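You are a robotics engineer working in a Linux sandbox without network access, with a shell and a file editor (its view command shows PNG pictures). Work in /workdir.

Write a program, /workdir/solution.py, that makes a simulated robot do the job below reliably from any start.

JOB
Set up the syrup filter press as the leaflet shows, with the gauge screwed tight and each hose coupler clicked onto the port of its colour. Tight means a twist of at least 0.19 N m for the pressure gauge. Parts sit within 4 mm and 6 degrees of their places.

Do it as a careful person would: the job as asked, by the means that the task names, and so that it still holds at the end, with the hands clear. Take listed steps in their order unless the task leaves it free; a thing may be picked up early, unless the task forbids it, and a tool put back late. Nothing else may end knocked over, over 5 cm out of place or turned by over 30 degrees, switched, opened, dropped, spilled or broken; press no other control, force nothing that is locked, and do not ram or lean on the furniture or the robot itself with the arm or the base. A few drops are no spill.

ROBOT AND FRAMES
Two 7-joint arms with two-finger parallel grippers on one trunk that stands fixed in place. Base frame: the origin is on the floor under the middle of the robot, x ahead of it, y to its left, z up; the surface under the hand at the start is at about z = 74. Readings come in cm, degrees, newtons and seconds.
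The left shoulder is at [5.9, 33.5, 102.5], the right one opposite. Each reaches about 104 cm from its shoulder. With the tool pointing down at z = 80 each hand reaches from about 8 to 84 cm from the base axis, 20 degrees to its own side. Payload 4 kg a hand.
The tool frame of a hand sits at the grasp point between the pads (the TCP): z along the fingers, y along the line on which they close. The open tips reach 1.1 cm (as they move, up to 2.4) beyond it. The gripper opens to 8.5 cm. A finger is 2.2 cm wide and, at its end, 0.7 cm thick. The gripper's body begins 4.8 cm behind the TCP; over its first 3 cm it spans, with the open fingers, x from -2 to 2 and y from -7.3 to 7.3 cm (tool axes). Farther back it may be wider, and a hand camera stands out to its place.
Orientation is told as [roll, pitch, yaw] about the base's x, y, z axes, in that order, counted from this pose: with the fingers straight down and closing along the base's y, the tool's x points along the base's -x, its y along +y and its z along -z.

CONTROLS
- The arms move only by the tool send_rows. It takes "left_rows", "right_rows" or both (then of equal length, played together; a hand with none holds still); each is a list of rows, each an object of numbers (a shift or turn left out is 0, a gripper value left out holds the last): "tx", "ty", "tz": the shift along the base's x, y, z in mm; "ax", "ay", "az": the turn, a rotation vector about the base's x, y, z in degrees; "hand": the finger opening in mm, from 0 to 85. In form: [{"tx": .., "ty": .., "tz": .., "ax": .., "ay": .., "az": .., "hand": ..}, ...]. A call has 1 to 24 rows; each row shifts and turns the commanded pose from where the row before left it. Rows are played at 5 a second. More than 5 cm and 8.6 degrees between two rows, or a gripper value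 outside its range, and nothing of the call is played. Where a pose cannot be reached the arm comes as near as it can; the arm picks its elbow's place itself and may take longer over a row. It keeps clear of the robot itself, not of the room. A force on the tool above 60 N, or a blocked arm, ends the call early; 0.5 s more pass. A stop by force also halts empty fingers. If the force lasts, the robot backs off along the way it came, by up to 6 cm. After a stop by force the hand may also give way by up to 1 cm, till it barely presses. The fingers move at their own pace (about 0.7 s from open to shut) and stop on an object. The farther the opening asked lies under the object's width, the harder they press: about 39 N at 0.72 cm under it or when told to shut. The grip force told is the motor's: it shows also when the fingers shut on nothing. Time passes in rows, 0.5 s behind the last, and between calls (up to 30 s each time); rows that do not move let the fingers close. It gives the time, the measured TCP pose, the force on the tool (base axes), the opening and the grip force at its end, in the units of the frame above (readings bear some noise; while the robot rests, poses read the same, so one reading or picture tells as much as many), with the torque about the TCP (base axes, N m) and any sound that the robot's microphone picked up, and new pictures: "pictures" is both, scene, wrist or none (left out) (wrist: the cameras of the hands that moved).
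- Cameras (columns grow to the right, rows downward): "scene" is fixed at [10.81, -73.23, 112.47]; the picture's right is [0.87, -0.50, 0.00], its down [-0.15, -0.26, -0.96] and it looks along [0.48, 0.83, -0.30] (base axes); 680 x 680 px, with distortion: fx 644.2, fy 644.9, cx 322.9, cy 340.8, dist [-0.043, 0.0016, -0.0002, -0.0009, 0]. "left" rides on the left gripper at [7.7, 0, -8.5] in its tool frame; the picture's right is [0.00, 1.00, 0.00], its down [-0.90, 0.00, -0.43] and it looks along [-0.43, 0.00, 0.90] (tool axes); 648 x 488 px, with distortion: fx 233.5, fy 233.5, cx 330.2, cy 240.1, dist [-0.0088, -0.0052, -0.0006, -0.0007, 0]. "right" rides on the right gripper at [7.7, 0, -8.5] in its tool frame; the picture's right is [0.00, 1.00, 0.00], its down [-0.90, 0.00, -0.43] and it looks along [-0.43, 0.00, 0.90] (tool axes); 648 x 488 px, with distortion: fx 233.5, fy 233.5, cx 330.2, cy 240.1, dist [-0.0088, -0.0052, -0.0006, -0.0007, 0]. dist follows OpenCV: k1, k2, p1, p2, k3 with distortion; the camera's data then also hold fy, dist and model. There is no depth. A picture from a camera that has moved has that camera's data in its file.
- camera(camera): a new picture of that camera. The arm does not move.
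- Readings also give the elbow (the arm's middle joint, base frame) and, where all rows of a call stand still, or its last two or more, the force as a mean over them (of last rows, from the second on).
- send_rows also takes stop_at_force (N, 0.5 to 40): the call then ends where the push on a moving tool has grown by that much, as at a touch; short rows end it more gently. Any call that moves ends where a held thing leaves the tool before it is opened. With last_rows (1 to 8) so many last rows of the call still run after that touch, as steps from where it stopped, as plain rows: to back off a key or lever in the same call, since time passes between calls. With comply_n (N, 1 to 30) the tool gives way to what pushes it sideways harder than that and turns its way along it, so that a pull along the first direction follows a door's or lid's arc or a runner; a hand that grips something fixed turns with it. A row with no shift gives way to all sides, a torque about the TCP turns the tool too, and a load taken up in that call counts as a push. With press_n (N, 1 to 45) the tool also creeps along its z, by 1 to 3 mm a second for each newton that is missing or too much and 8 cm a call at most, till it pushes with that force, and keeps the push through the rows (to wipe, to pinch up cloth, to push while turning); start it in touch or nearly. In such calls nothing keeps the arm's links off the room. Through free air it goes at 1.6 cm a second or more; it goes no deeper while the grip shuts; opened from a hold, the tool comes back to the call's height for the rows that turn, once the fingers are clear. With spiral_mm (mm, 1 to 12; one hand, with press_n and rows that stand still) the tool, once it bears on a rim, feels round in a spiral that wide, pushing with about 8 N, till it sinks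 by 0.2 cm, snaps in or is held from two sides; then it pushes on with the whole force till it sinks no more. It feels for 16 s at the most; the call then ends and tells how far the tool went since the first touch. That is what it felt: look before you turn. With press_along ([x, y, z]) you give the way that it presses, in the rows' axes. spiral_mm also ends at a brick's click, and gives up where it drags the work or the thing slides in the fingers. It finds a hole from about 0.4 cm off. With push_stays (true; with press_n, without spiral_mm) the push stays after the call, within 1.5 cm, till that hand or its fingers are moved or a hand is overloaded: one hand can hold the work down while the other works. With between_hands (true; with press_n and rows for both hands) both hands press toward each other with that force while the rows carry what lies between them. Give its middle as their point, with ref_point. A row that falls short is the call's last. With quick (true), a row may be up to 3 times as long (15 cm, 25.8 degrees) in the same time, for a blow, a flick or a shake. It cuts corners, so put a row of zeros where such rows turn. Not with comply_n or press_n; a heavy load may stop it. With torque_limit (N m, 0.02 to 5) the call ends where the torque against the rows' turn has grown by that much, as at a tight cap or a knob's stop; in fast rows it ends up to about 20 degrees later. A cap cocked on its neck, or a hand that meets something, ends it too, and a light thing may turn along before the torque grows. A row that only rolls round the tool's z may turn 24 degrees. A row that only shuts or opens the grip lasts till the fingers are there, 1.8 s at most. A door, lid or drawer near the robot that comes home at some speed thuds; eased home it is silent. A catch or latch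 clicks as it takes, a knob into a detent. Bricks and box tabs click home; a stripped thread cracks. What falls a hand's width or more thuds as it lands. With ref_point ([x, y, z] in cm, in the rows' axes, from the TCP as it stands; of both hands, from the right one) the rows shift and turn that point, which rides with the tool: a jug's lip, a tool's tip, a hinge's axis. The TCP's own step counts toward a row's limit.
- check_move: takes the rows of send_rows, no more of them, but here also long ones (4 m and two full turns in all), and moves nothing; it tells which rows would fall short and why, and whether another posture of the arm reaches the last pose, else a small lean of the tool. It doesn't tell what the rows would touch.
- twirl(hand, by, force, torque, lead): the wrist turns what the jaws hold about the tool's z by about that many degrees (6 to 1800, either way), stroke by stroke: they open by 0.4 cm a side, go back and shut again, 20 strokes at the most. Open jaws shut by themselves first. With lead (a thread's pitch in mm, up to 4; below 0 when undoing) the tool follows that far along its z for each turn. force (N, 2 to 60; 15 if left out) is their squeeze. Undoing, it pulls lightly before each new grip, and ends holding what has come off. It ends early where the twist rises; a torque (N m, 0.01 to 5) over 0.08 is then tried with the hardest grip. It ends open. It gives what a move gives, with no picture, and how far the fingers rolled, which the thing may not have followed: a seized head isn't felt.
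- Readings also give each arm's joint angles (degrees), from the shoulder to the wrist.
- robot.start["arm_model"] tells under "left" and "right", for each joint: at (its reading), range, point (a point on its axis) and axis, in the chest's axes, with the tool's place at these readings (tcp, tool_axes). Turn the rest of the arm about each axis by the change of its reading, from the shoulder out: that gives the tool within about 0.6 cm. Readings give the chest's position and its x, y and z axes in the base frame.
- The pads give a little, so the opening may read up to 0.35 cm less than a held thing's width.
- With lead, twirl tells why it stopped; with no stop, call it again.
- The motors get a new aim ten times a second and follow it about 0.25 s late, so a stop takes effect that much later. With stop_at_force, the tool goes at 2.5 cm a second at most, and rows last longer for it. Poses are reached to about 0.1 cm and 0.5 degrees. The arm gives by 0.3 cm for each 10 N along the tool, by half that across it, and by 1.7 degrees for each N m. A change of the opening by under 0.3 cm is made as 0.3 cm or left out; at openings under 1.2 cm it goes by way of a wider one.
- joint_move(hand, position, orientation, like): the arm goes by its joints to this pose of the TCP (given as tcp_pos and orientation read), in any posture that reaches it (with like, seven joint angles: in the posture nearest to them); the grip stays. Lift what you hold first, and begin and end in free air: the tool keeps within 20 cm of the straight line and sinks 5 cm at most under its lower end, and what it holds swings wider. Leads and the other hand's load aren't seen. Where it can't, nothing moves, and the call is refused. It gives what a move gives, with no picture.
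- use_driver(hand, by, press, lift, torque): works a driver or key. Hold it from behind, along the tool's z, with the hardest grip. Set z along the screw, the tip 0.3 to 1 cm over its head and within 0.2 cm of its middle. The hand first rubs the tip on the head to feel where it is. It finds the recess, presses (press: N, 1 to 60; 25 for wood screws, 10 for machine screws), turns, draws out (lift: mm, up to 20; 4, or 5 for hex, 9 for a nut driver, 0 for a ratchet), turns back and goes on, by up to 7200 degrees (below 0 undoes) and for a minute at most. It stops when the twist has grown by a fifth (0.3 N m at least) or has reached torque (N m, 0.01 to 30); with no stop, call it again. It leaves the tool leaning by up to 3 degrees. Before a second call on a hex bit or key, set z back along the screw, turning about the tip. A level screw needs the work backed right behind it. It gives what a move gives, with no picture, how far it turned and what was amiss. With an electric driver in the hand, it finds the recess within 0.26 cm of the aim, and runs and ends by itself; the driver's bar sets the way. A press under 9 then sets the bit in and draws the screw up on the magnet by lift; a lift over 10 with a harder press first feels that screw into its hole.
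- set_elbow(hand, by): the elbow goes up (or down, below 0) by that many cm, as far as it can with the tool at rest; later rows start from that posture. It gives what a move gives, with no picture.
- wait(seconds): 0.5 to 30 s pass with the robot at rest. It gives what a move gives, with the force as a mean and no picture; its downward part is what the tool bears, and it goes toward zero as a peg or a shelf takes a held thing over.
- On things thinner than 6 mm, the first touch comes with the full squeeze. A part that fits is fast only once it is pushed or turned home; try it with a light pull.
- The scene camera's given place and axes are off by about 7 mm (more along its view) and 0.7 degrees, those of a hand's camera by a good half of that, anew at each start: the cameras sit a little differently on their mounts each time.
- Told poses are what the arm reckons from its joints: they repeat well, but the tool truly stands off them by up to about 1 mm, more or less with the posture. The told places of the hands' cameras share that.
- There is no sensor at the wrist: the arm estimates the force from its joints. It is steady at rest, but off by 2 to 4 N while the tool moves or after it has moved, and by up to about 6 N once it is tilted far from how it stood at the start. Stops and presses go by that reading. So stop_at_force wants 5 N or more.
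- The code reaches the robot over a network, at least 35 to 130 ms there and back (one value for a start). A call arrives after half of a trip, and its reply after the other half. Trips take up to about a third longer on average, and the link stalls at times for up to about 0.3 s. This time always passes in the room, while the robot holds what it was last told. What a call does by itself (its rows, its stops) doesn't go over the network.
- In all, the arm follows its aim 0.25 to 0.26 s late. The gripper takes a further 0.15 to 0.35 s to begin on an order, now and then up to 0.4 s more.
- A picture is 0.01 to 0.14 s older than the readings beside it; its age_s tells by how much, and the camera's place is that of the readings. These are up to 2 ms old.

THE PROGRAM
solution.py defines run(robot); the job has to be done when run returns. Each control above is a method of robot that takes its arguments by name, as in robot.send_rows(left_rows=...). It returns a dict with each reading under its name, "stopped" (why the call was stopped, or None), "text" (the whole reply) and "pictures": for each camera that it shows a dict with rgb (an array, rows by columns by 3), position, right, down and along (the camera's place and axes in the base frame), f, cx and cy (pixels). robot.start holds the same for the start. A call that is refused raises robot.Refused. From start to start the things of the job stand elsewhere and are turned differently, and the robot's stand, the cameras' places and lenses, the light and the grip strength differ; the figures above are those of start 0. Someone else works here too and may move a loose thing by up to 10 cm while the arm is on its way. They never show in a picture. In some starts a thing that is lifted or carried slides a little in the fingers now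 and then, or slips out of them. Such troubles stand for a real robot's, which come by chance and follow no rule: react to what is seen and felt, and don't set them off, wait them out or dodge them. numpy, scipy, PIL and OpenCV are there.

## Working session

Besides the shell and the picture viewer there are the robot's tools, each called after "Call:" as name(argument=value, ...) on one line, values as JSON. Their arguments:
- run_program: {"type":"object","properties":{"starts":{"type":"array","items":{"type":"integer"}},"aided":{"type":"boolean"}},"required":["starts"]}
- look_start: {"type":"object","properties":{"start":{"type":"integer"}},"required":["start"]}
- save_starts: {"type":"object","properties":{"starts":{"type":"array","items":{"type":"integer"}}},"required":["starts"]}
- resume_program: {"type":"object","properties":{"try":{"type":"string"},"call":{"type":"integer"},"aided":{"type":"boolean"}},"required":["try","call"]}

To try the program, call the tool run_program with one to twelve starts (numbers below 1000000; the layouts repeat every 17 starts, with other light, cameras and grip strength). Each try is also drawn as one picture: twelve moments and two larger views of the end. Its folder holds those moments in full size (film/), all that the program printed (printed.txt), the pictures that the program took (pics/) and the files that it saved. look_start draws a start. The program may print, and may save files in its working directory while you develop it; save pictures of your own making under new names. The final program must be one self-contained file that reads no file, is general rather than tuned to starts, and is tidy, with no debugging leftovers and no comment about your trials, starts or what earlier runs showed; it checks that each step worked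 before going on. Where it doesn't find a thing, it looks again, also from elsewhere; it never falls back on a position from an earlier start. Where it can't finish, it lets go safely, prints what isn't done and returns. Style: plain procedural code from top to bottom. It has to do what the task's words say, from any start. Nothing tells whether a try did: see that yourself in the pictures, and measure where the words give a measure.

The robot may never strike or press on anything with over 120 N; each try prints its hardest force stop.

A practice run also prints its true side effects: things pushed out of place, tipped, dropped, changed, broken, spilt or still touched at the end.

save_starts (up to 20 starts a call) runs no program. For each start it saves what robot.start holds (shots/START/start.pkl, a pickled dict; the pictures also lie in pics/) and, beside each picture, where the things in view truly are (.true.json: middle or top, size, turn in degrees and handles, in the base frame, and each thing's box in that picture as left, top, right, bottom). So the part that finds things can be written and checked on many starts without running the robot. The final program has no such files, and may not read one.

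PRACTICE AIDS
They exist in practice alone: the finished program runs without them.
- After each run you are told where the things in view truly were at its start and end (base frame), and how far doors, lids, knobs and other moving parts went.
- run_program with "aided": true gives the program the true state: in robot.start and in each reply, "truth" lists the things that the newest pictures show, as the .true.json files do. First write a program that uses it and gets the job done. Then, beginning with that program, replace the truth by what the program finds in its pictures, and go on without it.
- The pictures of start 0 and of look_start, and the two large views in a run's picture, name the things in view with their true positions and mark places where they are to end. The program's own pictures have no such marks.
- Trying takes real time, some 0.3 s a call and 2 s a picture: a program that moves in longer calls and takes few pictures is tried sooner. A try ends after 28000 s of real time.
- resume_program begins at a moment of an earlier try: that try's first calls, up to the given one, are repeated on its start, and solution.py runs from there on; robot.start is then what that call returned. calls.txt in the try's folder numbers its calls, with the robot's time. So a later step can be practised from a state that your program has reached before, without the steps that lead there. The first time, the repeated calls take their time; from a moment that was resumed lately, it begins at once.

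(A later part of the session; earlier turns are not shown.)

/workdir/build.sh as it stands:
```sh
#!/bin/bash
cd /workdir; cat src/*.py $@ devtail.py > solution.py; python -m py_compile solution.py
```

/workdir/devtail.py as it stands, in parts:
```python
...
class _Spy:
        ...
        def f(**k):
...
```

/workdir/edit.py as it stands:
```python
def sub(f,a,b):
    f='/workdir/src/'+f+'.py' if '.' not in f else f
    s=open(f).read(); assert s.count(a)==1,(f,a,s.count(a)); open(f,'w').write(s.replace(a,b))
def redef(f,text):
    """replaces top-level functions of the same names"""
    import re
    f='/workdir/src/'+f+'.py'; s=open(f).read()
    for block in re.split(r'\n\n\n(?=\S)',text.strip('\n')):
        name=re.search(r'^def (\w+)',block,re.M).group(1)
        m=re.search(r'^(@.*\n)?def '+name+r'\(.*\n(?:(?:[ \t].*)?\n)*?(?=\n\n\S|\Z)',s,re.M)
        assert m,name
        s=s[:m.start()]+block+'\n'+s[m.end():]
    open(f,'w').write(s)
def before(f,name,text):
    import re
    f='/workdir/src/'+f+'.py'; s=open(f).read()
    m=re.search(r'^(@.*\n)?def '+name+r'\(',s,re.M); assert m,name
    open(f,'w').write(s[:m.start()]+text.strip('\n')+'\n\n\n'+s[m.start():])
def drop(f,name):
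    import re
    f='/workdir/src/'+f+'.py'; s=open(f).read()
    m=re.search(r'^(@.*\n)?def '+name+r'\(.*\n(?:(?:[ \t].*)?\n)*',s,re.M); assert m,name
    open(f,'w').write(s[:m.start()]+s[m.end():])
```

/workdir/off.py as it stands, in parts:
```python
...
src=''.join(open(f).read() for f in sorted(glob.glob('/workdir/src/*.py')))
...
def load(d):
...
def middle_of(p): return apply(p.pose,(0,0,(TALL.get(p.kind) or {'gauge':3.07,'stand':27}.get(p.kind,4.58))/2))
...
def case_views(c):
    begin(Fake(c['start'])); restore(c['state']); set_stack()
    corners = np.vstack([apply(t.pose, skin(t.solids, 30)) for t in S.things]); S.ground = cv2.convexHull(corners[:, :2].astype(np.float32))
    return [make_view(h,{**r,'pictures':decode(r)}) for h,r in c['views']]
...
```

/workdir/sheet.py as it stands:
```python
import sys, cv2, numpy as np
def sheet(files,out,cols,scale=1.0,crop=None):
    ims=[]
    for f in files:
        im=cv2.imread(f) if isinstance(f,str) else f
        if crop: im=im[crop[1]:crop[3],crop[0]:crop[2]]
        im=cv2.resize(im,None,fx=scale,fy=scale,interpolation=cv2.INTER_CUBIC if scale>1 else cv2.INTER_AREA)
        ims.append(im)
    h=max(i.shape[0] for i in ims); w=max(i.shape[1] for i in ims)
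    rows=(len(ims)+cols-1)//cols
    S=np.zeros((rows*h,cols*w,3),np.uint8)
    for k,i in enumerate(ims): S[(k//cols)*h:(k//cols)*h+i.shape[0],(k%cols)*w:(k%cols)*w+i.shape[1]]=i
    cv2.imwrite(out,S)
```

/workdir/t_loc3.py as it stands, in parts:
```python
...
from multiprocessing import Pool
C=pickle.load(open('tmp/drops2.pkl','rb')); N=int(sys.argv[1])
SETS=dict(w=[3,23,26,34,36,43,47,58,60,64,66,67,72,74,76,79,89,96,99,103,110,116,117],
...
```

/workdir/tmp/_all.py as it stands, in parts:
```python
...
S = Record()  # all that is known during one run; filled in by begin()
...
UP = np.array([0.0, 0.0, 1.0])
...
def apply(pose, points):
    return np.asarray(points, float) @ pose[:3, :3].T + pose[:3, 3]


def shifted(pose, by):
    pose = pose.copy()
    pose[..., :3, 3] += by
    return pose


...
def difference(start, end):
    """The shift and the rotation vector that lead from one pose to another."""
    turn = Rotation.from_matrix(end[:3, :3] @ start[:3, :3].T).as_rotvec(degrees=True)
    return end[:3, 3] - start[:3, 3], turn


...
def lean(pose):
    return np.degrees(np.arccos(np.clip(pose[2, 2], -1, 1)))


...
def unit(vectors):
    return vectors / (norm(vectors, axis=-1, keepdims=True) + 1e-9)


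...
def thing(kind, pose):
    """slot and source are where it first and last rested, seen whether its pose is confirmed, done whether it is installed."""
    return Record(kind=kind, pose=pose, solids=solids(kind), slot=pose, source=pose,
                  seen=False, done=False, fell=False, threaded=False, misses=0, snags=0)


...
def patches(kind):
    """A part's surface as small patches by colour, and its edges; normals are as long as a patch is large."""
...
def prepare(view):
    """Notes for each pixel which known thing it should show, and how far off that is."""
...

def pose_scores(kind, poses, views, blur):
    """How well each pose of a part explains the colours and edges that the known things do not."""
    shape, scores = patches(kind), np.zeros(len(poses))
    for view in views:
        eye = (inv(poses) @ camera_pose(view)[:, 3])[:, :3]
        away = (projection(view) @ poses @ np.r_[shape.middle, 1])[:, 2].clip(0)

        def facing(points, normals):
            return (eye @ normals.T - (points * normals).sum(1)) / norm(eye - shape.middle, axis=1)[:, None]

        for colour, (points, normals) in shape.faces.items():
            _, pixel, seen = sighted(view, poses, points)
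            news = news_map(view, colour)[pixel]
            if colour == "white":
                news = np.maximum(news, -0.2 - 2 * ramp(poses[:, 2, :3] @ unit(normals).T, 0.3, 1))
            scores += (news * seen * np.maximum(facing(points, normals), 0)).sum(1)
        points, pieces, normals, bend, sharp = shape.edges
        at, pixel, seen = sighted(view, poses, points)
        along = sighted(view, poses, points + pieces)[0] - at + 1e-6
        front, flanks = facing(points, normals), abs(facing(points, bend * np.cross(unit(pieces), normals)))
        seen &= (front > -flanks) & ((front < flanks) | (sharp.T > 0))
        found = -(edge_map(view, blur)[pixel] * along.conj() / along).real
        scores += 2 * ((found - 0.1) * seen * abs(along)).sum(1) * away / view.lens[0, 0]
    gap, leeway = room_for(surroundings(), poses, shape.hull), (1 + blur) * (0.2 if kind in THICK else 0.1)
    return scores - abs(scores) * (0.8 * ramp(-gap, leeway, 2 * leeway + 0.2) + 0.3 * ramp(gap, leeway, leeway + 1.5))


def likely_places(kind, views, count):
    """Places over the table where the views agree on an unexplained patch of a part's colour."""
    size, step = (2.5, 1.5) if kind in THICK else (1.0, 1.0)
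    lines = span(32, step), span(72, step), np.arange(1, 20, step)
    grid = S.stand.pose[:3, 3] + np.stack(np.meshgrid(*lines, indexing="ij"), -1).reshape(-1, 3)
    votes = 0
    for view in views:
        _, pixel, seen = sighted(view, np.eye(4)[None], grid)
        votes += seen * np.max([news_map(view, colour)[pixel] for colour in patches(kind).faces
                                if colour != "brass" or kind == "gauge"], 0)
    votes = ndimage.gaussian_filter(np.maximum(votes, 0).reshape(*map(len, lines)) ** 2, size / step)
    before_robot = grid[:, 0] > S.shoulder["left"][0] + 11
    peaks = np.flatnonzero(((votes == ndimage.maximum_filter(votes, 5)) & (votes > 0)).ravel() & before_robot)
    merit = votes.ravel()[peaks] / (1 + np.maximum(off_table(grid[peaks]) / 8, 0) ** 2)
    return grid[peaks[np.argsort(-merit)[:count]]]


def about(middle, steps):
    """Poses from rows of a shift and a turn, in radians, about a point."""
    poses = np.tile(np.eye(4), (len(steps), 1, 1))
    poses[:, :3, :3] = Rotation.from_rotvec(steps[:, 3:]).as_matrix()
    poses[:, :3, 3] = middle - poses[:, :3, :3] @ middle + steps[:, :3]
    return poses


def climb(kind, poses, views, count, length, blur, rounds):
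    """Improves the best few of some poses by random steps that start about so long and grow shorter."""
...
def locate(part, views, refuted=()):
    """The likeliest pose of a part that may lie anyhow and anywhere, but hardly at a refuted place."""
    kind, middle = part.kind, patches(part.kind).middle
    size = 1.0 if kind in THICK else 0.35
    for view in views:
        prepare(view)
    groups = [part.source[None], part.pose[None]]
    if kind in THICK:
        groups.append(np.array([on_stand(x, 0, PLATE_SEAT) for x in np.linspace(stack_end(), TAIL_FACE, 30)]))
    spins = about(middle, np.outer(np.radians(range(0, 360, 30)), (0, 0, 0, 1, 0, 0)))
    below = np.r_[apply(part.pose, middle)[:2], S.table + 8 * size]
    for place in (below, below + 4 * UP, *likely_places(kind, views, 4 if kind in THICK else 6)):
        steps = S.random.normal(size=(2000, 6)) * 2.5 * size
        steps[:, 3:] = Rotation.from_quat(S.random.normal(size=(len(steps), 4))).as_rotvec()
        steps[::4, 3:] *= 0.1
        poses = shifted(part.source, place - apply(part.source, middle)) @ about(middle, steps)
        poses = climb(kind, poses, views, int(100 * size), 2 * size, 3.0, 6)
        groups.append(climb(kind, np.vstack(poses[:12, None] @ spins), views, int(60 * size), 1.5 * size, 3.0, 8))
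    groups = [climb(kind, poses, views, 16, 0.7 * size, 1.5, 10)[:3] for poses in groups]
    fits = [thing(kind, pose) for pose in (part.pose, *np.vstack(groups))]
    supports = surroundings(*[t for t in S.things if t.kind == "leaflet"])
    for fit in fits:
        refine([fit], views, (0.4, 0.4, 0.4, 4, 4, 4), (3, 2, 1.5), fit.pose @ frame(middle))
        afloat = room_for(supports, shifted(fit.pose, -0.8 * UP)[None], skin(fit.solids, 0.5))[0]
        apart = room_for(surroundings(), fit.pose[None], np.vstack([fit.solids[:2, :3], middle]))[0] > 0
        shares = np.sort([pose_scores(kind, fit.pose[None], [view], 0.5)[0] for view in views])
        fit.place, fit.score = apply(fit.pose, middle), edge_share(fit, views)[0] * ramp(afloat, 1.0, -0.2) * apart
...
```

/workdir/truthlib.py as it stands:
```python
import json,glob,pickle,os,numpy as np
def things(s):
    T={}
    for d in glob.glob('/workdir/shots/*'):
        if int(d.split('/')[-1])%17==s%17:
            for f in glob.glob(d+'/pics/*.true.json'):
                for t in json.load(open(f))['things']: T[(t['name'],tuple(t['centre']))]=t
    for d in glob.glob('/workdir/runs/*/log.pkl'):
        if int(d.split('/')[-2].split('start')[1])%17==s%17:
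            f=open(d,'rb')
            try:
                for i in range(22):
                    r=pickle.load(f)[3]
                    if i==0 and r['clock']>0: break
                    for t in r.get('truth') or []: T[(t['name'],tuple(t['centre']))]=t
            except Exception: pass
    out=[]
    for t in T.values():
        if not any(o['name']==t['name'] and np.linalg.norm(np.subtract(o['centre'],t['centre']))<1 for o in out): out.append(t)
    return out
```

Call:
resume_program(try="028_start96", call=47, aided=true)

```text
start 96: the program ran to its end; ended at 503 s after 162 calls; force stops 0; side effects: none; picture: runs/030_start96/film.png
truly, at the start (base frame, cm): filter press stand middle [40.7, 5.5, 87.5], turned -97.0 degrees; filter frame middle [45.4, 39.5, 80.6], turned -100.0 degrees; waffle plate middle [41.2, -22.2, 81.3], turned -91.0 degrees; filter frame middle [44.5, 34.6, 80.6], turned -100.0 degrees; waffle plate middle [41.2, -27.2, 81.3], turned -91.0 degrees; filter frame middle [43.6, 29.6, 80.6], turned -100.0 degrees; waffle plate middle [41.1, -32.2, 81.3], turned -91.0 degrees; filter frame middle [42.8, 24.7, 80.6], turned -100.0 degrees; end plate middle [46.2, 44.4, 81.3], turned -100.0 degrees; closing wedge middle [41.0, -37.2, 82.0], turned -91.0 degrees; pressure gauge middle [25.9, 11.0, 75.5], turned 57.0 degrees; hose coupler middle [48.5, -15.4, 75.1], turned 111.0 degrees; hose coupler middle [26.2, -22.3, 75.1], turned 39.0 degrees; press leaflet middle [61.6, 2.6, 95.3], turned -91.0 degrees; slotted holder middle [41.1, -29.7, 76.5], turned -91.0 degrees; slotted holder middle [44.5, 34.6, 76.5], turned -100.0 degrees
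truly, at the end (base frame, cm): filter press stand middle [40.7, 5.5, 87.5], turned -97.0 degrees; filter frame middle [45.1, 39.5, 80.6], turned -100.0 degrees; waffle plate middle [41.1, 8.5, 82.5], turned 83.0 degrees; filter frame middle [44.5, 34.6, 80.6], turned -100.0 degrees; waffle plate middle [41.2, -27.2, 81.3], turned -91.0 degrees; filter frame middle [43.6, 29.6, 80.6], turned -100.0 degrees; waffle plate middle [41.1, -32.2, 81.3], turned -91.0 degrees; filter frame middle [41.3, 10.1, 81.8], turned 83.0 degrees; end plate middle [46.2, 44.4, 81.3], turned -100.0 degrees; closing wedge middle [41.0, -37.2, 82.0], turned -91.0 degrees; pressure gauge middle [25.9, 11.0, 75.5], turned 57.0 degrees; hose coupler middle [49.7, -14.6, 75.1], turned -10.0 degrees; hose coupler middle [26.2, -22.3, 75.1], turned 39.0 degrees; press leaflet middle [61.6, 2.6, 95.3], turned -91.0 degrees; slotted holder middle [44.5, 34.6, 76.5], turned -100.0 degrees; slotted holder middle [41.1, -29.7, 76.5], turned -91.0 degrees
```

```bash
cd /workdir && ./seg 030_start96 0 170 170 | grep -v 'mounts\|camera' | awk '!/^ #/ || /saf|heard|stopp|force|reach/' | sed 's/ out of reach, approached.*//' | grep -v set_e
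```

```text
guess waffle [ 39.51 0.2 77.13 88.28 -11.56 84.07] edge 0.43 col 1.0 err [-5.69 9.2 -4.07] true yaw -92.0 tilt 68
located waffle [ 40.02 1.44 75.97 88.25 -15.35 -97.48] edge 0.23 col 1.0 err [-5.18 10.44 -5.23] true yaw -92.0 tilt 68
guess waffle [ 44.21 -6.74 87.64 -18.79 -20.59 -93.87] edge 0.18 col 1.0 err [-0.99 2.26 6.44] true yaw -92.0 tilt 68
guess waffle [ 54.4 18.9 87.48 -89.67 2.09 26.3 ] edge 0.43 col 0.86 err [ 9.2 27.9 6.28] true yaw -92.0 tilt 68
located waffle [ 45.1 -9.05 81.23 2.05 67.8 -91.89] edge 0.59 col 1.0 err [-0.1 -0.05 0.03] true yaw -92.0 tilt 68
guess waffle [ 45.1 -9.05 81.23 2.05 67.8 -91.89] edge 0.6 col 0.42 err [-0.1 -0.05 0.03] true yaw -92.0 tilt 68
located waffle [ 45.13 -9. 81.25 2.19 68.07 -91.96] edge 0.65 col 0.63 err [-0.07 -0. 0.05] true yaw -92.0 tilt 68
PLAN waffle l1.2/80g:3.8
track waffle [ 45.24 -9.08 81.25 1.99 68.08 -91.8 ] edge 0.66 col 0.56 err [ 0.04 -0.08 0.05] true yaw -92.0 tilt 68
 #64 266.6 l {'saf': 10} [49.26, -9.1, 83.75] [0.4, 11.8, 178.3] F [0.2, -1.1, -1.2] w 2.43
 #66 272.0 l {'saf': 15} [49.25, -9.1, 91.34] [0.4, 12.0, 178.3] F [0.0, -1.3, -1.6] w 1.19
 #68 277.1 l [40.75, -13.55, 102.12] [0.1, -0.2, 116.4] F [0.1, -0.4, -0.8] w 0.0 stopped in row 17: the held thing left the tool
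guess waffle [ 40.05 -14.79 77.93 -39.24 89.95 2.44] edge 0.71 col 1.0 err [-0.15 -0.09 0.33] true yaw -91.0 tilt 100
located waffle [ 40.19 -14.7 77.74 -39.1 93.06 1.99] edge 0.73 col 0.98 err [-0.01 -0. 0.14] true yaw -91.0 tilt 100
AGAIN waffle
PLAN waffle l1.3/90g:5.3
track waffle [ 40.13 -14.76 77.74 -38.63 93.25 1.7 ] edge 0.49 col 0.4 err [-0.07 -0.06 0.14] true yaw -91.0 tilt 100
 #103 365.7 l {'saf': 10} [45.11, -18.85, 81.51] [12.0, 20.3, 116.8] F [-1.1, -1.7, -1.6] w 2.48
 #105 371.1 l {'saf': 15} [45.16, -18.84, 89.09] [11.9, 20.5, 116.8] F [0.5, -0.9, -3.4] w 1.4
held moved [ 0.03 0. -0.19] [-0.21 -0.85 -0.17]
held waffle [ 59.74 37.07 82.51 -90.35 -0.3 91.16] edge 0.53 col 0.24 err [ 0.14 -0.03 0.21] true yaw 47.0 tilt 89
stand stand [ 40.69 5.45 87.5 0. 0. -97.47] edge 0.0 col 0.71 err [-0.01 -0.05 0. ] true yaw -97.0 tilt 0
 #114 404.2 l {'saf': 6} [66.49, 39.46, 79.43] [0.3, 0.9, -179.8] F [-0.1, -0.5, -1.9] w 1.4
 #115 407.7 l {'saf': 6} [66.45, 39.41, 76.55] [0.3, 0.3, -179.9] F [-1.0, 0.5, 1.3] w 1.4 stopped in row 14: force
guess waffle [ 59.62 37.13 74.87 -92.25 0.42 -90.14] edge 0.72 col 1.0 err [ 0.02 -0.07 0.27] true yaw 90.0 tilt 90
located waffle [ 59.61 37.15 74.79 -92.07 0.34 -90.42] edge 0.75 col 1.0 err [ 0.01 -0.05 0.19] true yaw 90.0 tilt 90
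AGAIN waffle
PLAN waffle l3.0/-30:1.8
track waffle [ 59.56 37.34 74.79 -92.07 0.05 -90.24] edge 0.77 col 0.6 err [-0.04 0.14 0.19] true yaw 90.0 tilt 90
 #141 459.0 l {'saf': 10} [59.58, 43.12, 76.39] [-0.5, 62.0, 89.4] F [-0.5, -0.7, -2.4] w 4.21
 #143 464.6 l {'saf': 15} [59.64, 43.09, 83.91] [-0.6, 61.9, 89.4] F [-1.4, -0.8, -5.4] w 3.0
NOTE swung? 51.11754644812801 0.42254837466748724 111.73226555221083 0.815692035820715
held moved [-1.57 -0.01 0.78] [-0. -8.75 0.2 ]
held waffle [ 41.12 8.52 96.09 8.53 -0.95 -97.92] edge 0.82 col 0.75 err [ 0.02 0.02 -0.01] true yaw 82.0 tilt 9
stand stand [ 40.69 5.41 87.5 0. 0. -97.37] edge 0.72 col 0.71 err [-0.01 -0.09 -0. ] true yaw -97.0 tilt 0
held moved [ 0.05 -0.01 -0.03] [ 0.11 -0.01 -0.01]
held waffle [ 41.05 7.79 96.13 0.12 0.03 -97.51] edge 0.81 col 0.73 err [-0.05 -0.01 0.03] true yaw 83.0 tilt 0
stand stand [ 40.69 5.44 87.5 0. 0. -97.29] edge 0.65 col 0.71 err [-0.01 -0.06 -0. ] true yaw -97.0 tilt 0
 #156 495.0 l {'saf': 8} [40.85, 6.21, 90.35] [0.1, -21.4, 83.1] F [-0.5, -0.5, -1.9] w 3.0
 #157 497.0 l {'saf': 8} [40.83, 6.22, 88.76] [0.1, -21.4, 83.1] F [-0.8, -0.2, -0.7] w 3.0
 #158 498.8 l {'saf': 8} [40.89, 6.83, 88.62] [0.0, -21.3, 83.1] F [-0.7, -1.4, 2.2] w 3.0
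stand stand [ 40.71 5.47 87.5 0. 0. -97.52] edge 0.66 col 0.71 err [ 0.01 -0.03 -0. ] true yaw -97.0 tilt 0
placed waffle [-3.01 -0. 10.11 -0.04 0.07 0.59] edge 0.67 col 0.83 err [-0. -0.05 0.01] true yaw 83.0 tilt 0
The part is in.
cpu 130 wall 437
 
```

View /workdir/runs/030_start96/film.png

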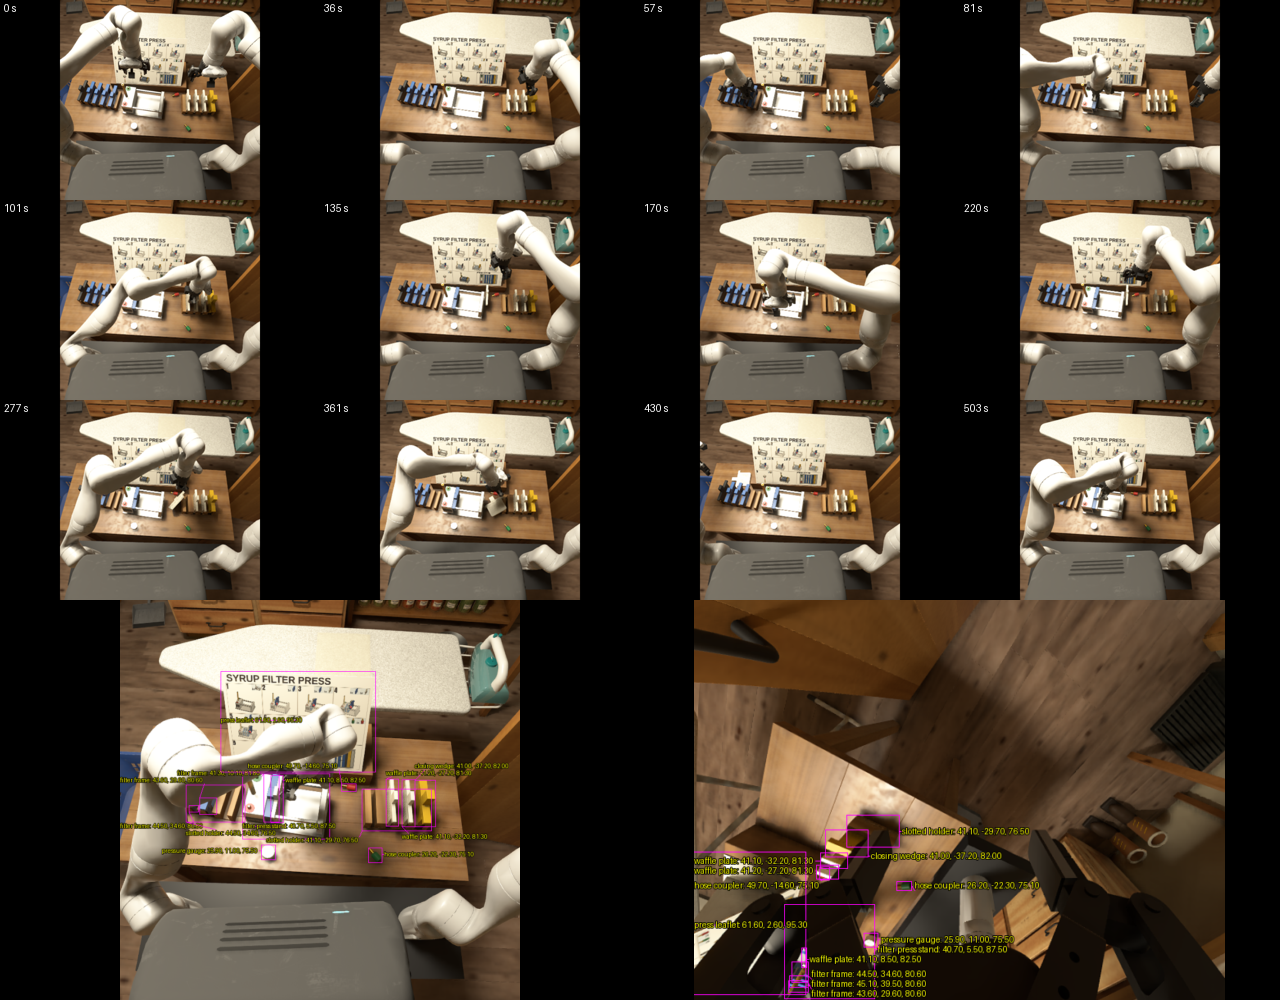

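```bash
cd /workdir && ./py - <<'E'
from edit import *
sub('b_wsearch',"""        steps = S.random.normal(size=(2000, 6)) * 2.5 * size
        steps[:, 3:] = Rotation.from_quat(S.random.normal(size=(len(steps), 4))).as_rotvec()
        steps[::4, 3:] *= 0.1
        poses = shifted(part.source, place - apply(part.source, middle)) @ about(middle, steps)
""","""        steps = S.random.normal(size=(4000, 6)) * size * (3.5, 3.5, 2.5, 0, 0, 0)
        steps[:, 3:] = Rotation.from_quat(S.random.normal(size=(len(steps), 4))).as_rotvec()
        steps[:2400, 3:] *= 0.1
        poses = shifted(part.source, place - apply(part.source, middle)) @ about(middle, steps)
        poses[:1600] = poses[:1600] @ S.random.choice(spins, 1600)
""")
sub('b_wsearch',"(below, below + 4 * UP, *likely","(below, *likely")
sub('b_wsearch',"S.table + 8 * size]","S.table + 9 * size]")
E
./py t_loc3.py 3 w
```

```text
3w+ 0.75,876/0.44,130; 23w+ 0.71,376/0.37,114; 26w+ 0.74,329/0.48,42; 34w+ 0.81,373/0.63,42; 36w- -/0.36,33; 43w+ 0.68,235/0.17,30; 47w+ 0.68,344/0.31,81; 58w+ 0.65,342/0.39,85; 60w- -/0.26,70; 64w+ 0.68,270/0.29,78; 66w+ 0.72,367/0.17,36; 67w+ 0.67,297/0.00,-87; 72w- -/0.44,86; 74w+ 0.72,340/0.58,45; 76w+ 0.63,273/0.33,149; 79w+ 0.63,321/0.43,16; 89w- -/0.42,106; 96w+ 0.66,634/0.00,-102; 99w+ 0.62,252/0.23,55; 103w+ 0.67,626/0.00,-65; 110w+ 0.75,856/0.30,90; 116w+ 0.76,617/0.29,318; 117w- -/0.36,112
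ok 18 near 18 of 23 t 12.3
```

```bash
cd /workdir && cat > t_basin.py <<'E'
from off import *
C=pickle.load(open('tmp/drops2.pkl','rb'))
try: TP=pickle.load(open('tmp/truepose.pkl','rb'))
except Exception: TP={}
for i in (117,72,60,89,64,76,74,67):
    c=C[i]; A=case_views(c); S.ground=c['ground']; T=c['true']; mid=patches('waffle').middle
    for rep in range(6):
        if i in TP: break
        p=thing(c['kind'],c['pose']); p.source=c['source']; old=likely_places; likely_places=lambda *a: [np.array(T['centre'])]*3
        globals()['likely_places']=likely_places; import off; off.likely_places=likely_places
        locate(p,A[:5] if rep%2 else A[1:7]); off.likely_places=old
        g=[f for f in S.fits if norm(middle_of(f)-T['centre'])<0.4 and abs(lean(f.pose)-T['tilt'])<5]
        if g: TP[i]=max(g,key=lambda f:f.score).pose; pickle.dump(TP,open('tmp/truepose.pkl','wb'))
    if i not in TP: print(i,'none'); continue
    V=A[:3]
    for v in V: prepare(v)
    P=TP[i]; out=[]
    for d in (0.5,1,2,3):
        st=S.random.normal(size=(40,6)); st[:,:3]=unit(st[:,:3])*d; st[:,3:]=unit(st[:,3:])*d/6
        Q=P@about(mid,st); s0=pose_scores('waffle',Q,V,3.0).mean(); R=climb('waffle',Q,V,40,2,3.0,6)
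        e=np.array([norm(apply(r,mid)-apply(P,mid))+norm(difference(r,P)[1])/10 for r in R]); out.append((d,round(s0),round(np.median(pose_scores('waffle',R,V,3.0))),(e<2).mean()))
    st=S.random.normal(size=(4000,6))*2.5; st[:,3:]=Rotation.from_quat(S.random.normal(size=(4000,4))).as_rotvec(); Q=P@about(mid,st); s=np.sort(pose_scores('waffle',Q,V,3.0))[::-1]
    R=climb('waffle',Q,V,100,2,3.0,6); r=pose_scores('waffle',R,V,3.0)
    print(i,'true',[round(pose_scores('waffle',P[None],V,b)[0]) for b in (3.0,1.5,0.5)],out,'random 1st/100th',s[0].round(),s[100].round(),'climbed 1/12',r[0].round(),r[11].round(),flush=True)
E
./py t_basin.py | sed 's/np.float64//g'
```

```text
117 true [76, 159, 244] [(0.5, 35, 18, (0.1)), (1, -7, 19, (0.125)), (2, -47, 18, (0.1)), (3, -83, 14, (0.1))] random 1st/100th 16.0 -15.0 climbed 1/12 83.0 47.0
72 none
60 true [128, 210, 290] [(0.5, 65, 41, (0.325)), (1, 27, 40, (0.225)), (2, -5, 39, (0.175)), (3, -18, 39, (0.25))] random 1st/100th 56.0 7.0 climbed 1/12 88.0 61.0
89 true [97, 170, 235] [(0.5, 46, 20, (0.25)), (1, 3, 15, (0.35)), (2, -33, 16, (0.225)), (3, -45, 17, (0.275))] random 1st/100th 13.0 -22.0 climbed 1/12 83.0 33.0
64 true [139, 210, 279] [(0.5, 79, 71, (0.25)), (1, 37, 75, (0.3)), (2, -2, 62, (0.15)), (3, -19, 61, (0.1))] random 1st/100th 44.0 0.0 climbed 1/12 88.0 66.0
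76 true [105, 190, 287] [(0.5, 48, 38, (0.35)), (1, 18, 39, (0.175)), (2, -13, 32, (0.1)), (3, -29, 33, (0.325))] random 1st/100th 28.0 -8.0 climbed 1/12 80.0 49.0
74 true [162, 257, 363] [(0.5, 93, 64, (0.225)), (1, 45, 60, (0.225)), (2, -12, 55, (0.2)), (3, -47, 52, (0.1))] random 1st/100th 55.0 2.0 climbed 1/12 134.0 71.0
67 true [129, 228, 326] [(0.5, 65, 46, (0.325)), (1, 10, 39, (0.25)), (2, -34, 39, (0.175)), (3, -61, 19, (0.15))] random 1st/100th 42.0 -32.0 climbed 1/12 85.0 48.0
```

```bash
cd /workdir && cat > t_climb.py <<'E'
from off import *
import off
from multiprocessing import Pool
C=pickle.load(open('tmp/drops2.pkl','rb')); TP=pickle.load(open('tmp/truepose.pkl','rb'))
ps=src[src.index('def pose_scores'):src.index('def likely_places')]
def one(a):
    i,(gain,n,stages)=a
    exec(ps.replace('scores += 2 * ((found - 0.1)',f'scores += 2 * ((found * (1 + {gain} * (blur - 0.5)) - 0.1)'),vars(off))
    c=C[i]; V=case_views(c)[:3]; S.ground=c['ground']; mid=patches('waffle').middle; P=TP[i]; ok=0
    for v in V: prepare(v)
    spins = about(mid, np.outer(np.radians(range(0, 360, 30)), (0, 0, 0, 1, 0, 0))); t0=time.process_time()
    for rep in range(6):
        place=apply(P,mid)+4*unit(S.random.normal(size=3))
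        steps = S.random.normal(size=(n, 6)) * 2.5
        steps[:, 3:] = Rotation.from_quat(S.random.normal(size=(len(steps), 4))).as_rotvec()
        steps[:n//2, 3:] *= 0.1
        poses = shifted(c['source'], place - apply(c['source'], mid)) @ about(mid, steps)
        poses[:n//4] = poses[:n//4] @ S.random.choice(spins, n//4)
        for k,st in enumerate(stages):
            poses=climb('waffle',np.vstack(poses[:12, None] @ spins) if k==len(stages)-2 else poses,V,*st)
        ok+=any(norm(apply(r,mid)-apply(P,mid))<1 and r[:3,2]@P[:3,2]>0.98 and abs(r[:3,0]@P[:3,0])>0.98 for r in poses[:3])
    return ok,(time.process_time()-t0)/6
with Pool(2) as Pl:
    for cfg in eval(sys.argv[1]):
        R=Pl.map(one,[(i,cfg) for i in TP],1); print(cfg,[int(r[0]) for r in R],sum(r[0] for r in R),round(np.mean([r[1] for r in R]),1),flush=True)
E
./py t_climb.py "[(0,2000,[(100,2,3,6),(60,1.5,3,8),(16,.7,1.5,10)]),(0,4000,[(100,1,3,6),(60,.8,3,8),(16,.5,1.5,10)]),(0.5,4000,[(100,1,3,6),(60,.8,3,8),(16,.5,1.5,10)]),(0.5,4000,[(100,1.4,6,6),(60,.8,3,8),(16,.5,1.5,10)]),(0.5,4000,[(100,2,3,6),(60,1.5,3,8),(16,.7,1.5,10)]),(1,4000,[(100,1.4,5,6),(60,1,3,8),(16,.5,1.5,10)])]"
```

```text
(0, 2000, [(100, 2, 3, 6), (60, 1.5, 3, 8), (16, 0.7, 1.5, 10)]) [2, 4, 5, 6, 5, 6, 6] 34 2.4
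(0, 4000, [(100, 1, 3, 6), (60, 0.8, 3, 8), (16, 0.5, 1.5, 10)]) [6, 4, 6, 6, 6, 6, 6] 40 2.6
(0.5, 4000, [(100, 1, 3, 6), (60, 0.8, 3, 8), (16, 0.5, 1.5, 10)]) [6, 5, 6, 6, 6, 6, 6] 41 2.4
(0.5, 4000, [(100, 1.4, 6, 6), (60, 0.8, 3, 8), (16, 0.5, 1.5, 10)]) [5, 5, 6, 6, 6, 6, 6] 40 2.5
(0.5, 4000, [(100, 2, 3, 6), (60, 1.5, 3, 8), (16, 0.7, 1.5, 10)]) [5, 5, 6, 6, 5, 6, 6] 39 2.4
(1, 4000, [(100, 1.4, 5, 6), (60, 1, 3, 8), (16, 0.5, 1.5, 10)]) [6, 6, 6, 6, 5, 6, 6] 41 2.4
```

```bash
cd /workdir && ./py - <<'E'
from edit import *
sub('b_wsearch',"* size * (3.5, 3.5, 2.5, 0, 0, 0)","* 2.8 * size")
sub('b_wsearch',"steps[:2400, 3:]","steps[:2000, 3:]")
sub('b_wsearch',"poses[:1600] = poses[:1600] @ S.random.choice(spins, 1600)","poses[:1000] = poses[:1000] @ S.random.choice(spins, 1000)")
sub('b_wsearch',"int(100 * size), 2 * size, 3.0, 6","int(100 * size), 1.1 * size, 3.0, 6")
sub('b_wsearch',"int(60 * size), 1.5 * size, 3.0, 8","int(60 * size), 0.9 * size, 3.0, 8")
sub('b_wsearch',"16, 0.7 * size, 1.5, 10","16, 0.5 * size, 1.5, 10")
E
./py t_loc3.py 3 w; ./py t_loc3.py 3 o g
```

```text
3w+ 0.75,874/0.39,264; 23w+ 0.71,375/0.39,107; 26w+ 0.74,328/0.47,43; 34w+ 0.81,353/0.39,54; 36w- -/0.32,23; 43w+ 0.58,202/0.04,2; 47w+ 0.68,345/0.30,63; 58w+ 0.65,339/0.42,72; 60w+ 0.65,274/0.31,74; 64w+ 0.68,270/0.29,98; 66w+ 0.72,367/0.18,54; 67w+ 0.67,335/0.00,-87; 72w~ -/0.34,99; 74w+ 0.72,339/0.00,-12; 76w+ 0.63,273/0.30,90; 79w+ 0.63,365/0.43,25; 89w+ 0.57,240/0.35,139; 96w+ 0.66,635/0.00,-102; 99w+ 0.62,252/0.21,8; 103w+ 0.66,633/0.00,-65; 110w+ 0.74,869/0.20,38; 116w+ 0.76,615/0.24,155; 117w- -/0.29,35
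ok 20 near 21 of 23 t 12.2
2f+ 0.66,519/0.21,137; 6f+ 0.65,315/0.10,382; 7w+ 0.73,221/0.00,-480; 10e+ 0.63,571/0.50,13; 11w+ 0.66,444/0.00,-211; 14w+ 0.67,372/0.00,-35; 17e+ 0.62,259/0.42,99; 18w+ 0.68,304/0.00,-187; 22f+ 0.65,430/0.52,1; 25f+ 0.54,231/0.38,196; 29e+ 0.65,281/0.41,38; 30w+ 0.63,552/0.00,-415; 33e+ 0.65,237/0.23,25; 39f+ 0.60,347/0.00,0; 41e+ 0.61,89/0.15,156; 42f+ 0.68,345/0.00,-222; 44f+ 0.66,323/0.36,11; 45f+ 0.66,570/0.00,-280; 46f+ 0.55,501/0.56,8; 48f+ 0.65,810/0.37,18; 49f+ 0.68,661/0.26,24; 50f+ 0.59,461/0.15,22; 51e+ 0.61,778/0.31,202; 53f+ 0.73,542/0.00,-353; 55f+ 0.58,510/0.00,-511; 56f+ 0.66,845/0.00,-268; 57f+ 0.67,475/0.27,180; 59f+ 0.61,598/0.12,14; 61f+ 0.71,699/0.00,-503; 62f+ 0.77,787/0.00,49; 63e- -/0.28,36; 65f+ 0.71,773/0.00,-493; 68f+ 0.74,477/0.00,11; 69f+ 0.65,450/0.20,1; 70f+ 0.55,496/0.33,312; 71f+ 0.55,570/0.26,271; 73f+ 0.56,524/0.21,295; 75f+ 0.60,332/0.00,-301; 78f+ 0.64,353/0.54,148; 80f+ 0.58,433/0.00,-422; 81f+ 0.67,920/0.20,3; 84f+ 0.67,378/0.26,153; 85f+ 0.58,306/0.33,269; 86f+ 0.50,195/0.00,-10; 90e+ 0.64,384/0.55,44; 93f+ 0.67,460/0.21,31; 95f+ 0.51,412/0.27,202; 98f+ 0.68,257/0.34,195; 100e- -/0.32,85; 109f+ 0.74,785/0.00,-233; 111f+ 0.57,385/0.67,117; 115f+ 0.61,856/0.12,169; 0g+ 0.67,172/0.38,33; 8g- -/0.38,89; 15g~ 0.62,141/0.43,66; 19g+ 0.70,149/0.45,24; 31g+ 0.79,194/0.34,75; 112g+ 0.42,48/0.34,25; 114g+ 0.61,146/0.31,10
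ok 55 near 56 of 59 t 11.5
```

```bash
cd /workdir && ./py mkstate.py 028_start102 273 'green coupler' > tmp/state.py && ./build.sh tmp/state.py
```

```text
(no output)
```

Call:
resume_program(try="028_start102", call=273, aided=true)

```text
start 102: the program ran to its end; ended at 941 s after 140 calls; force stops 0; side effects: none; picture: runs/031_start102/film.png
truly, at the start (base frame, cm): filter press stand middle [54.9, 4.0, 87.5], turned -85.0 degrees; filter frame middle [48.2, 39.8, 80.6], turned -62.0 degrees; waffle plate middle [56.5, -16.6, 81.3], turned -82.0 degrees; filter frame middle [50.6, 35.4, 80.6], turned -62.0 degrees; waffle plate middle [57.2, -21.6, 81.3], turned -82.0 degrees; filter frame middle [52.9, 30.9, 80.6], turned -62.0 degrees; waffle plate middle [57.9, -26.5, 81.3], turned -82.0 degrees; filter frame middle [55.3, 26.5, 80.6], turned -62.0 degrees; end plate middle [45.8, 44.2, 81.3], turned -62.0 degrees; closing wedge middle [58.7, -31.5, 82.0], turned -82.0 degrees; pressure gauge middle [40.0, 14.1, 75.5], turned -29.0 degrees; hose coupler middle [39.5, 0.8, 75.1], turned 104.0 degrees; hose coupler middle [45.7, -26.5, 75.1], turned -92.0 degrees; slotted holder middle [57.6, -24.0, 76.5], turned -82.0 degrees; press leaflet middle [74.6, 5.9, 95.3], turned -87.0 degrees; slotted holder middle [50.6, 35.4, 76.5], turned -62.0 degrees
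truly, at the end (base frame, cm): filter press stand middle [54.9, 4.0, 87.5], turned -85.0 degrees; filter frame middle [55.3, -1.0, 81.8], turned -85.0 degrees; waffle plate middle [54.7, 7.0, 82.5], turned -85.0 degrees; filter frame middle [55.1, 2.2, 81.8], turned -85.0 degrees; waffle plate middle [55.0, 3.8, 82.5], turned -85.0 degrees; filter frame middle [54.8, 5.4, 81.8], turned -85.0 degrees; waffle plate middle [55.3, 0.6, 82.5], turned -85.0 degrees; filter frame middle [54.5, 8.6, 81.8], turned -85.0 degrees; end plate middle [55.5, -2.8, 82.5], turned -85.0 degrees; closing wedge middle [55.8, -4.8, 83.2], turned -85.0 degrees; pressure gauge middle [40.0, 14.1, 75.5], turned -29.0 degrees; hose coupler middle [48.8, 13.7, 87.7], turned 155.0 degrees; hose coupler middle [59.2, 14.7, 87.7], turned -127.0 degrees; press leaflet middle [74.6, 5.9, 95.3], turned -87.0 degrees; slotted holder middle [50.6, 35.4, 76.5], turned -62.0 degrees; slotted holder middle [57.6, -24.4, 76.5], turned -82.0 degrees
```

```bash
cd /workdir && cat > key <<'E'
#!/bin/bash
# key run from to
./seg $1 ${2:-0} ${3:-999} ${4:-160} | grep -v 'mounts\|camera\|set_e\|^stand\|^held moved' | awk '!/^ #/ || /heard|stopp|force|reach/' | sed 's/ true yaw.*//'
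E
chmod +x key; ./key 031_start102
```

```text
found green coupler [ 57.21 -11.47 75.15 -27.14 -85.81 162.45] edge 0.4 col 1.0 err [ 0.01 -0.17 0.05]
track green coupler [ 57.29 -11.29 75.15 -34.35 -83.19 157.56] edge 0.5 col 1.0 err [0.09 0.01 0.05]
PLAN green coupler r4.8/-94g:3.8
track green coupler [ 57.26 -11.19 75.15 -34.23 -83.24 157.64] edge 0.59 col 1.0 err [0.06 0.11 0.05]
found green coupler [ 57.92 -12.07 76.29 -0. -0. -4.5 ] edge 0.46 col 0.81 err [ 0.32 -0.97 1.19]
track green coupler [ 57.62 -11.06 75.15 -84.38 -31.3 110.35] edge 0.46 col 1.0 err [0.02 0.04 0.05]
AGAIN green coupler
PLAN green coupler r1.1/-118gs0.25:12.5
track green coupler [ 57.68 -11.24 75.15 -89.05 -13.07 98.35] edge 0.0 col 0.71 err [ 0.08 -0.14 0.05]
found green coupler [ 57.13 -10.08 75.15 0.9 -90. -179.42] edge 0.15 col 0.34 err [-0.47 1.02 0.05]
found green coupler [ 57.63 -11.13 75.15 -84.86 -29.98 109.46] edge 0.33 col 1.0 err [ 0.03 -0.03 0.05]
track green coupler [ 57.67 -11.17 75.15 -84.92 -29.81 109.34] edge 0.36 col 1.0 err [ 0.07 -0.07 0.05]
AGAIN green coupler
PLAN green coupler r1.1/-118gs0.22:11.5
track green coupler [ 58.53 -11.11 75.15 -89.26 -11.51 97.35] edge 0.16 col 0.71 err [ 0.93 -0.01 0.05]
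found green coupler [ 57.61 -11.13 75.15 -84.75 -30.28 109.66] edge 0.37 col 1.0 err [ 0.01 -0.03 0.05]
track green coupler [ 57.64 -11.13 75.15 -84.44 -31.14 110.25] edge 0.48 col 1.0 err [ 0.04 -0.03 0.05]
AGAIN green coupler
PLAN green coupler r1.1/-118gs0.23:11.8
track green coupler [ 57.94 -11.53 75.15 -84.44 -31.14 110.25] edge 0.0 col 0.71 err [ 0.34 -0.43 0.05]
found green coupler [ 57.11 -10.08 75.15 -4.03 -89.91 177.43] edge 0.15 col 0.3 err [-0.49 1.02 0.05]
found green coupler [ 57.59 -11.15 75.15 -84.24 -31.68 110.61] edge 0.32 col 1.0 err [-0.01 -0.05 0.05]
track green coupler [ 57.68 -11.15 75.15 -85.05 -29.43 109.08] edge 0.37 col 1.0 err [ 0.08 -0.05 0.05]
AGAIN green coupler
PLAN green coupler r1.1/-103gs0.33:15.5
track green coupler [ 57.64 -11.02 75.15 -83.52 -33.53 111.87] edge 0.39 col 0.71 err [0.04 0.08 0.05]
held green coupler [ 38.94 0.35 82.72 -77.81 -45.62 135.14] edge 0.52 col 0.57 err [-0.16 0.35 0.12]
 #99 870.0 r {'saf': 6} [38.44, 0.96, 77.38] [-0.2, -14.9, 119.4] F [0.7, 0.9, 0.0] w 1.16 stopped in row 14: force
found green coupler [ 39.05 -0.12 75.15 -79.13 -42.88 118.45] edge 0.53 col 1.0 err [ 0.05 -0.02 0.05]
track green coupler [ 39.02 -0.11 75.15 -78.53 -43.96 119.24] edge 0.5 col 1.0 err [ 0.02 -0.01 0.05]
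AGAIN green coupler
PLAN green coupler r2.3/50:1.1
track green coupler [ 39.07 -0.19 75.15 -77.98 -44.93 119.95] edge 0.52 col 1.0 err [ 0.07 -0.09 0.05]
held green coupler [59.24 14.83 90.9 -0.96 -0.26 95.18] edge 0.49 col 0.91 err [ 0.04 0.03 -0. ]
 #125 916.5 r {'saf': 6} [59.39, 13.07, 88.24] [0.5, 50.8, -84.6] F [-0.3, -3.3, 1.5] w 2.27 stopped in row 21: force
 #134 932.7 r {'press_n': 36} [59.38, 13.08, 90.54] [1.3, 52.8, -83.5] F [-9.2, -12.8, 35.9] w 1.12 heard: snap
The part is in.
cpu 394 wall 720
 
```

```bash
cd /workdir && ./seg 031_start102 10 22 150; ./seg 031_start102 86 94 150
```

```text
 #10 575.0 set_e r {'by': 30} [58.14, -13.91, 88.45] [-11.1, 4.7, -126.3] F [-0.6, 0.5, -0.1] w 8.52 right hand out of reach, approached as far as the
 #11 576.2 r [57.69, -15.55, 84.5] [-13.3, 7.6, -121.1] F [0.7, 2.5, 1.2] w 8.52
 #12 camera right
track green coupler [ 57.29 -11.29 75.15 -34.35 -83.19 157.56] edge 0.5 col 1.0 err [0.09 0.01 0.05] true yaw -113.0 tilt 90
PLAN green coupler r4.8/-94g:3.8
 #14 608.3 r [57.7, -15.53, 84.53] [-13.3, 7.6, -121.1] F [0.2, 2.4, 0.9] w 5.72
 #15 612.0 r [57.58, -13.43, 87.56] [-10.2, -6.3, 165.9] F [-1.0, 1.8, -0.6] w 5.72
 #16 615.4 r [57.47, -11.54, 81.85] [-1.1, -9.9, 97.4] F [-0.2, 1.2, -0.3] w 5.72
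 #17 camera right
track green coupler [ 57.26 -11.19 75.15 -34.23 -83.24 157.64] edge 0.59 col 1.0 err [0.06 0.11 0.05] true yaw -113.0 tilt 90
 #18 618.7 r {'saf': 10} [57.4, -10.66, 76.94] [-1.1, -9.9, 97.5] F [-0.7, 0.0, -0.9] w 5.72
 #19 620.7 r [57.43, -10.56, 77.01] [-1.2, -10.1, 97.6] F [0.7, 3.5, 2.2] w 2.27
 #20 622.6 r [57.39, -10.57, 76.93] [-1.2, -10.1, 97.6] F [1.3, 1.2, 0.3] w 5.8
 #21 624.4 r [57.36, -11.46, 81.88] [-1.2, -10.1, 97.6] F [0.3, 1.2, -3.0] w 5.8
 #86 841.1 r [56.04, -12.4, 84.66] [-19.3, -1.8, 141.0] F [0.8, 1.7, -0.1] w 2.08
 #87 843.4 r [55.92, -11.94, 81.63] [-15.0, -14.3, 107.9] F [0.3, 1.5, 0.2] w 2.08
 #88 844.6 set_e r {'by': 30} [55.93, -11.93, 81.63] [-15.0, -14.2, 107.9] F [0.0, 0.1, -0.5] w 2.08 right hand out of reach, approached as far as the
 #89 camera right
track green coupler [ 57.64 -11.02 75.15 -83.52 -33.53 111.87] edge 0.39 col 0.71 err [0.04 0.08 0.05] true yaw -160.0 tilt 90
 #90 847.7 r {'saf': 10} [56.78, -10.35, 77.2] [-15.2, -14.2, 110.4] F [-1.5, -1.3, 4.9] w 2.08
 #91 849.5 r [56.93, -10.39, 77.3] [-15.6, -14.3, 110.4] F [0.2, -1.8, 4.4] w 1.16
 #92 853.4 r {'saf': 15} [56.74, -10.29, 84.47] [-15.2, -14.3, 110.4] F [0.4, 0.2, -1.3] w 1.16
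 #94 856.0 r [60.72, -10.25, 92.11] [-5.1, -4.7, 108.5] F [-0.5, 1.3, -0.8] w 1.16
```

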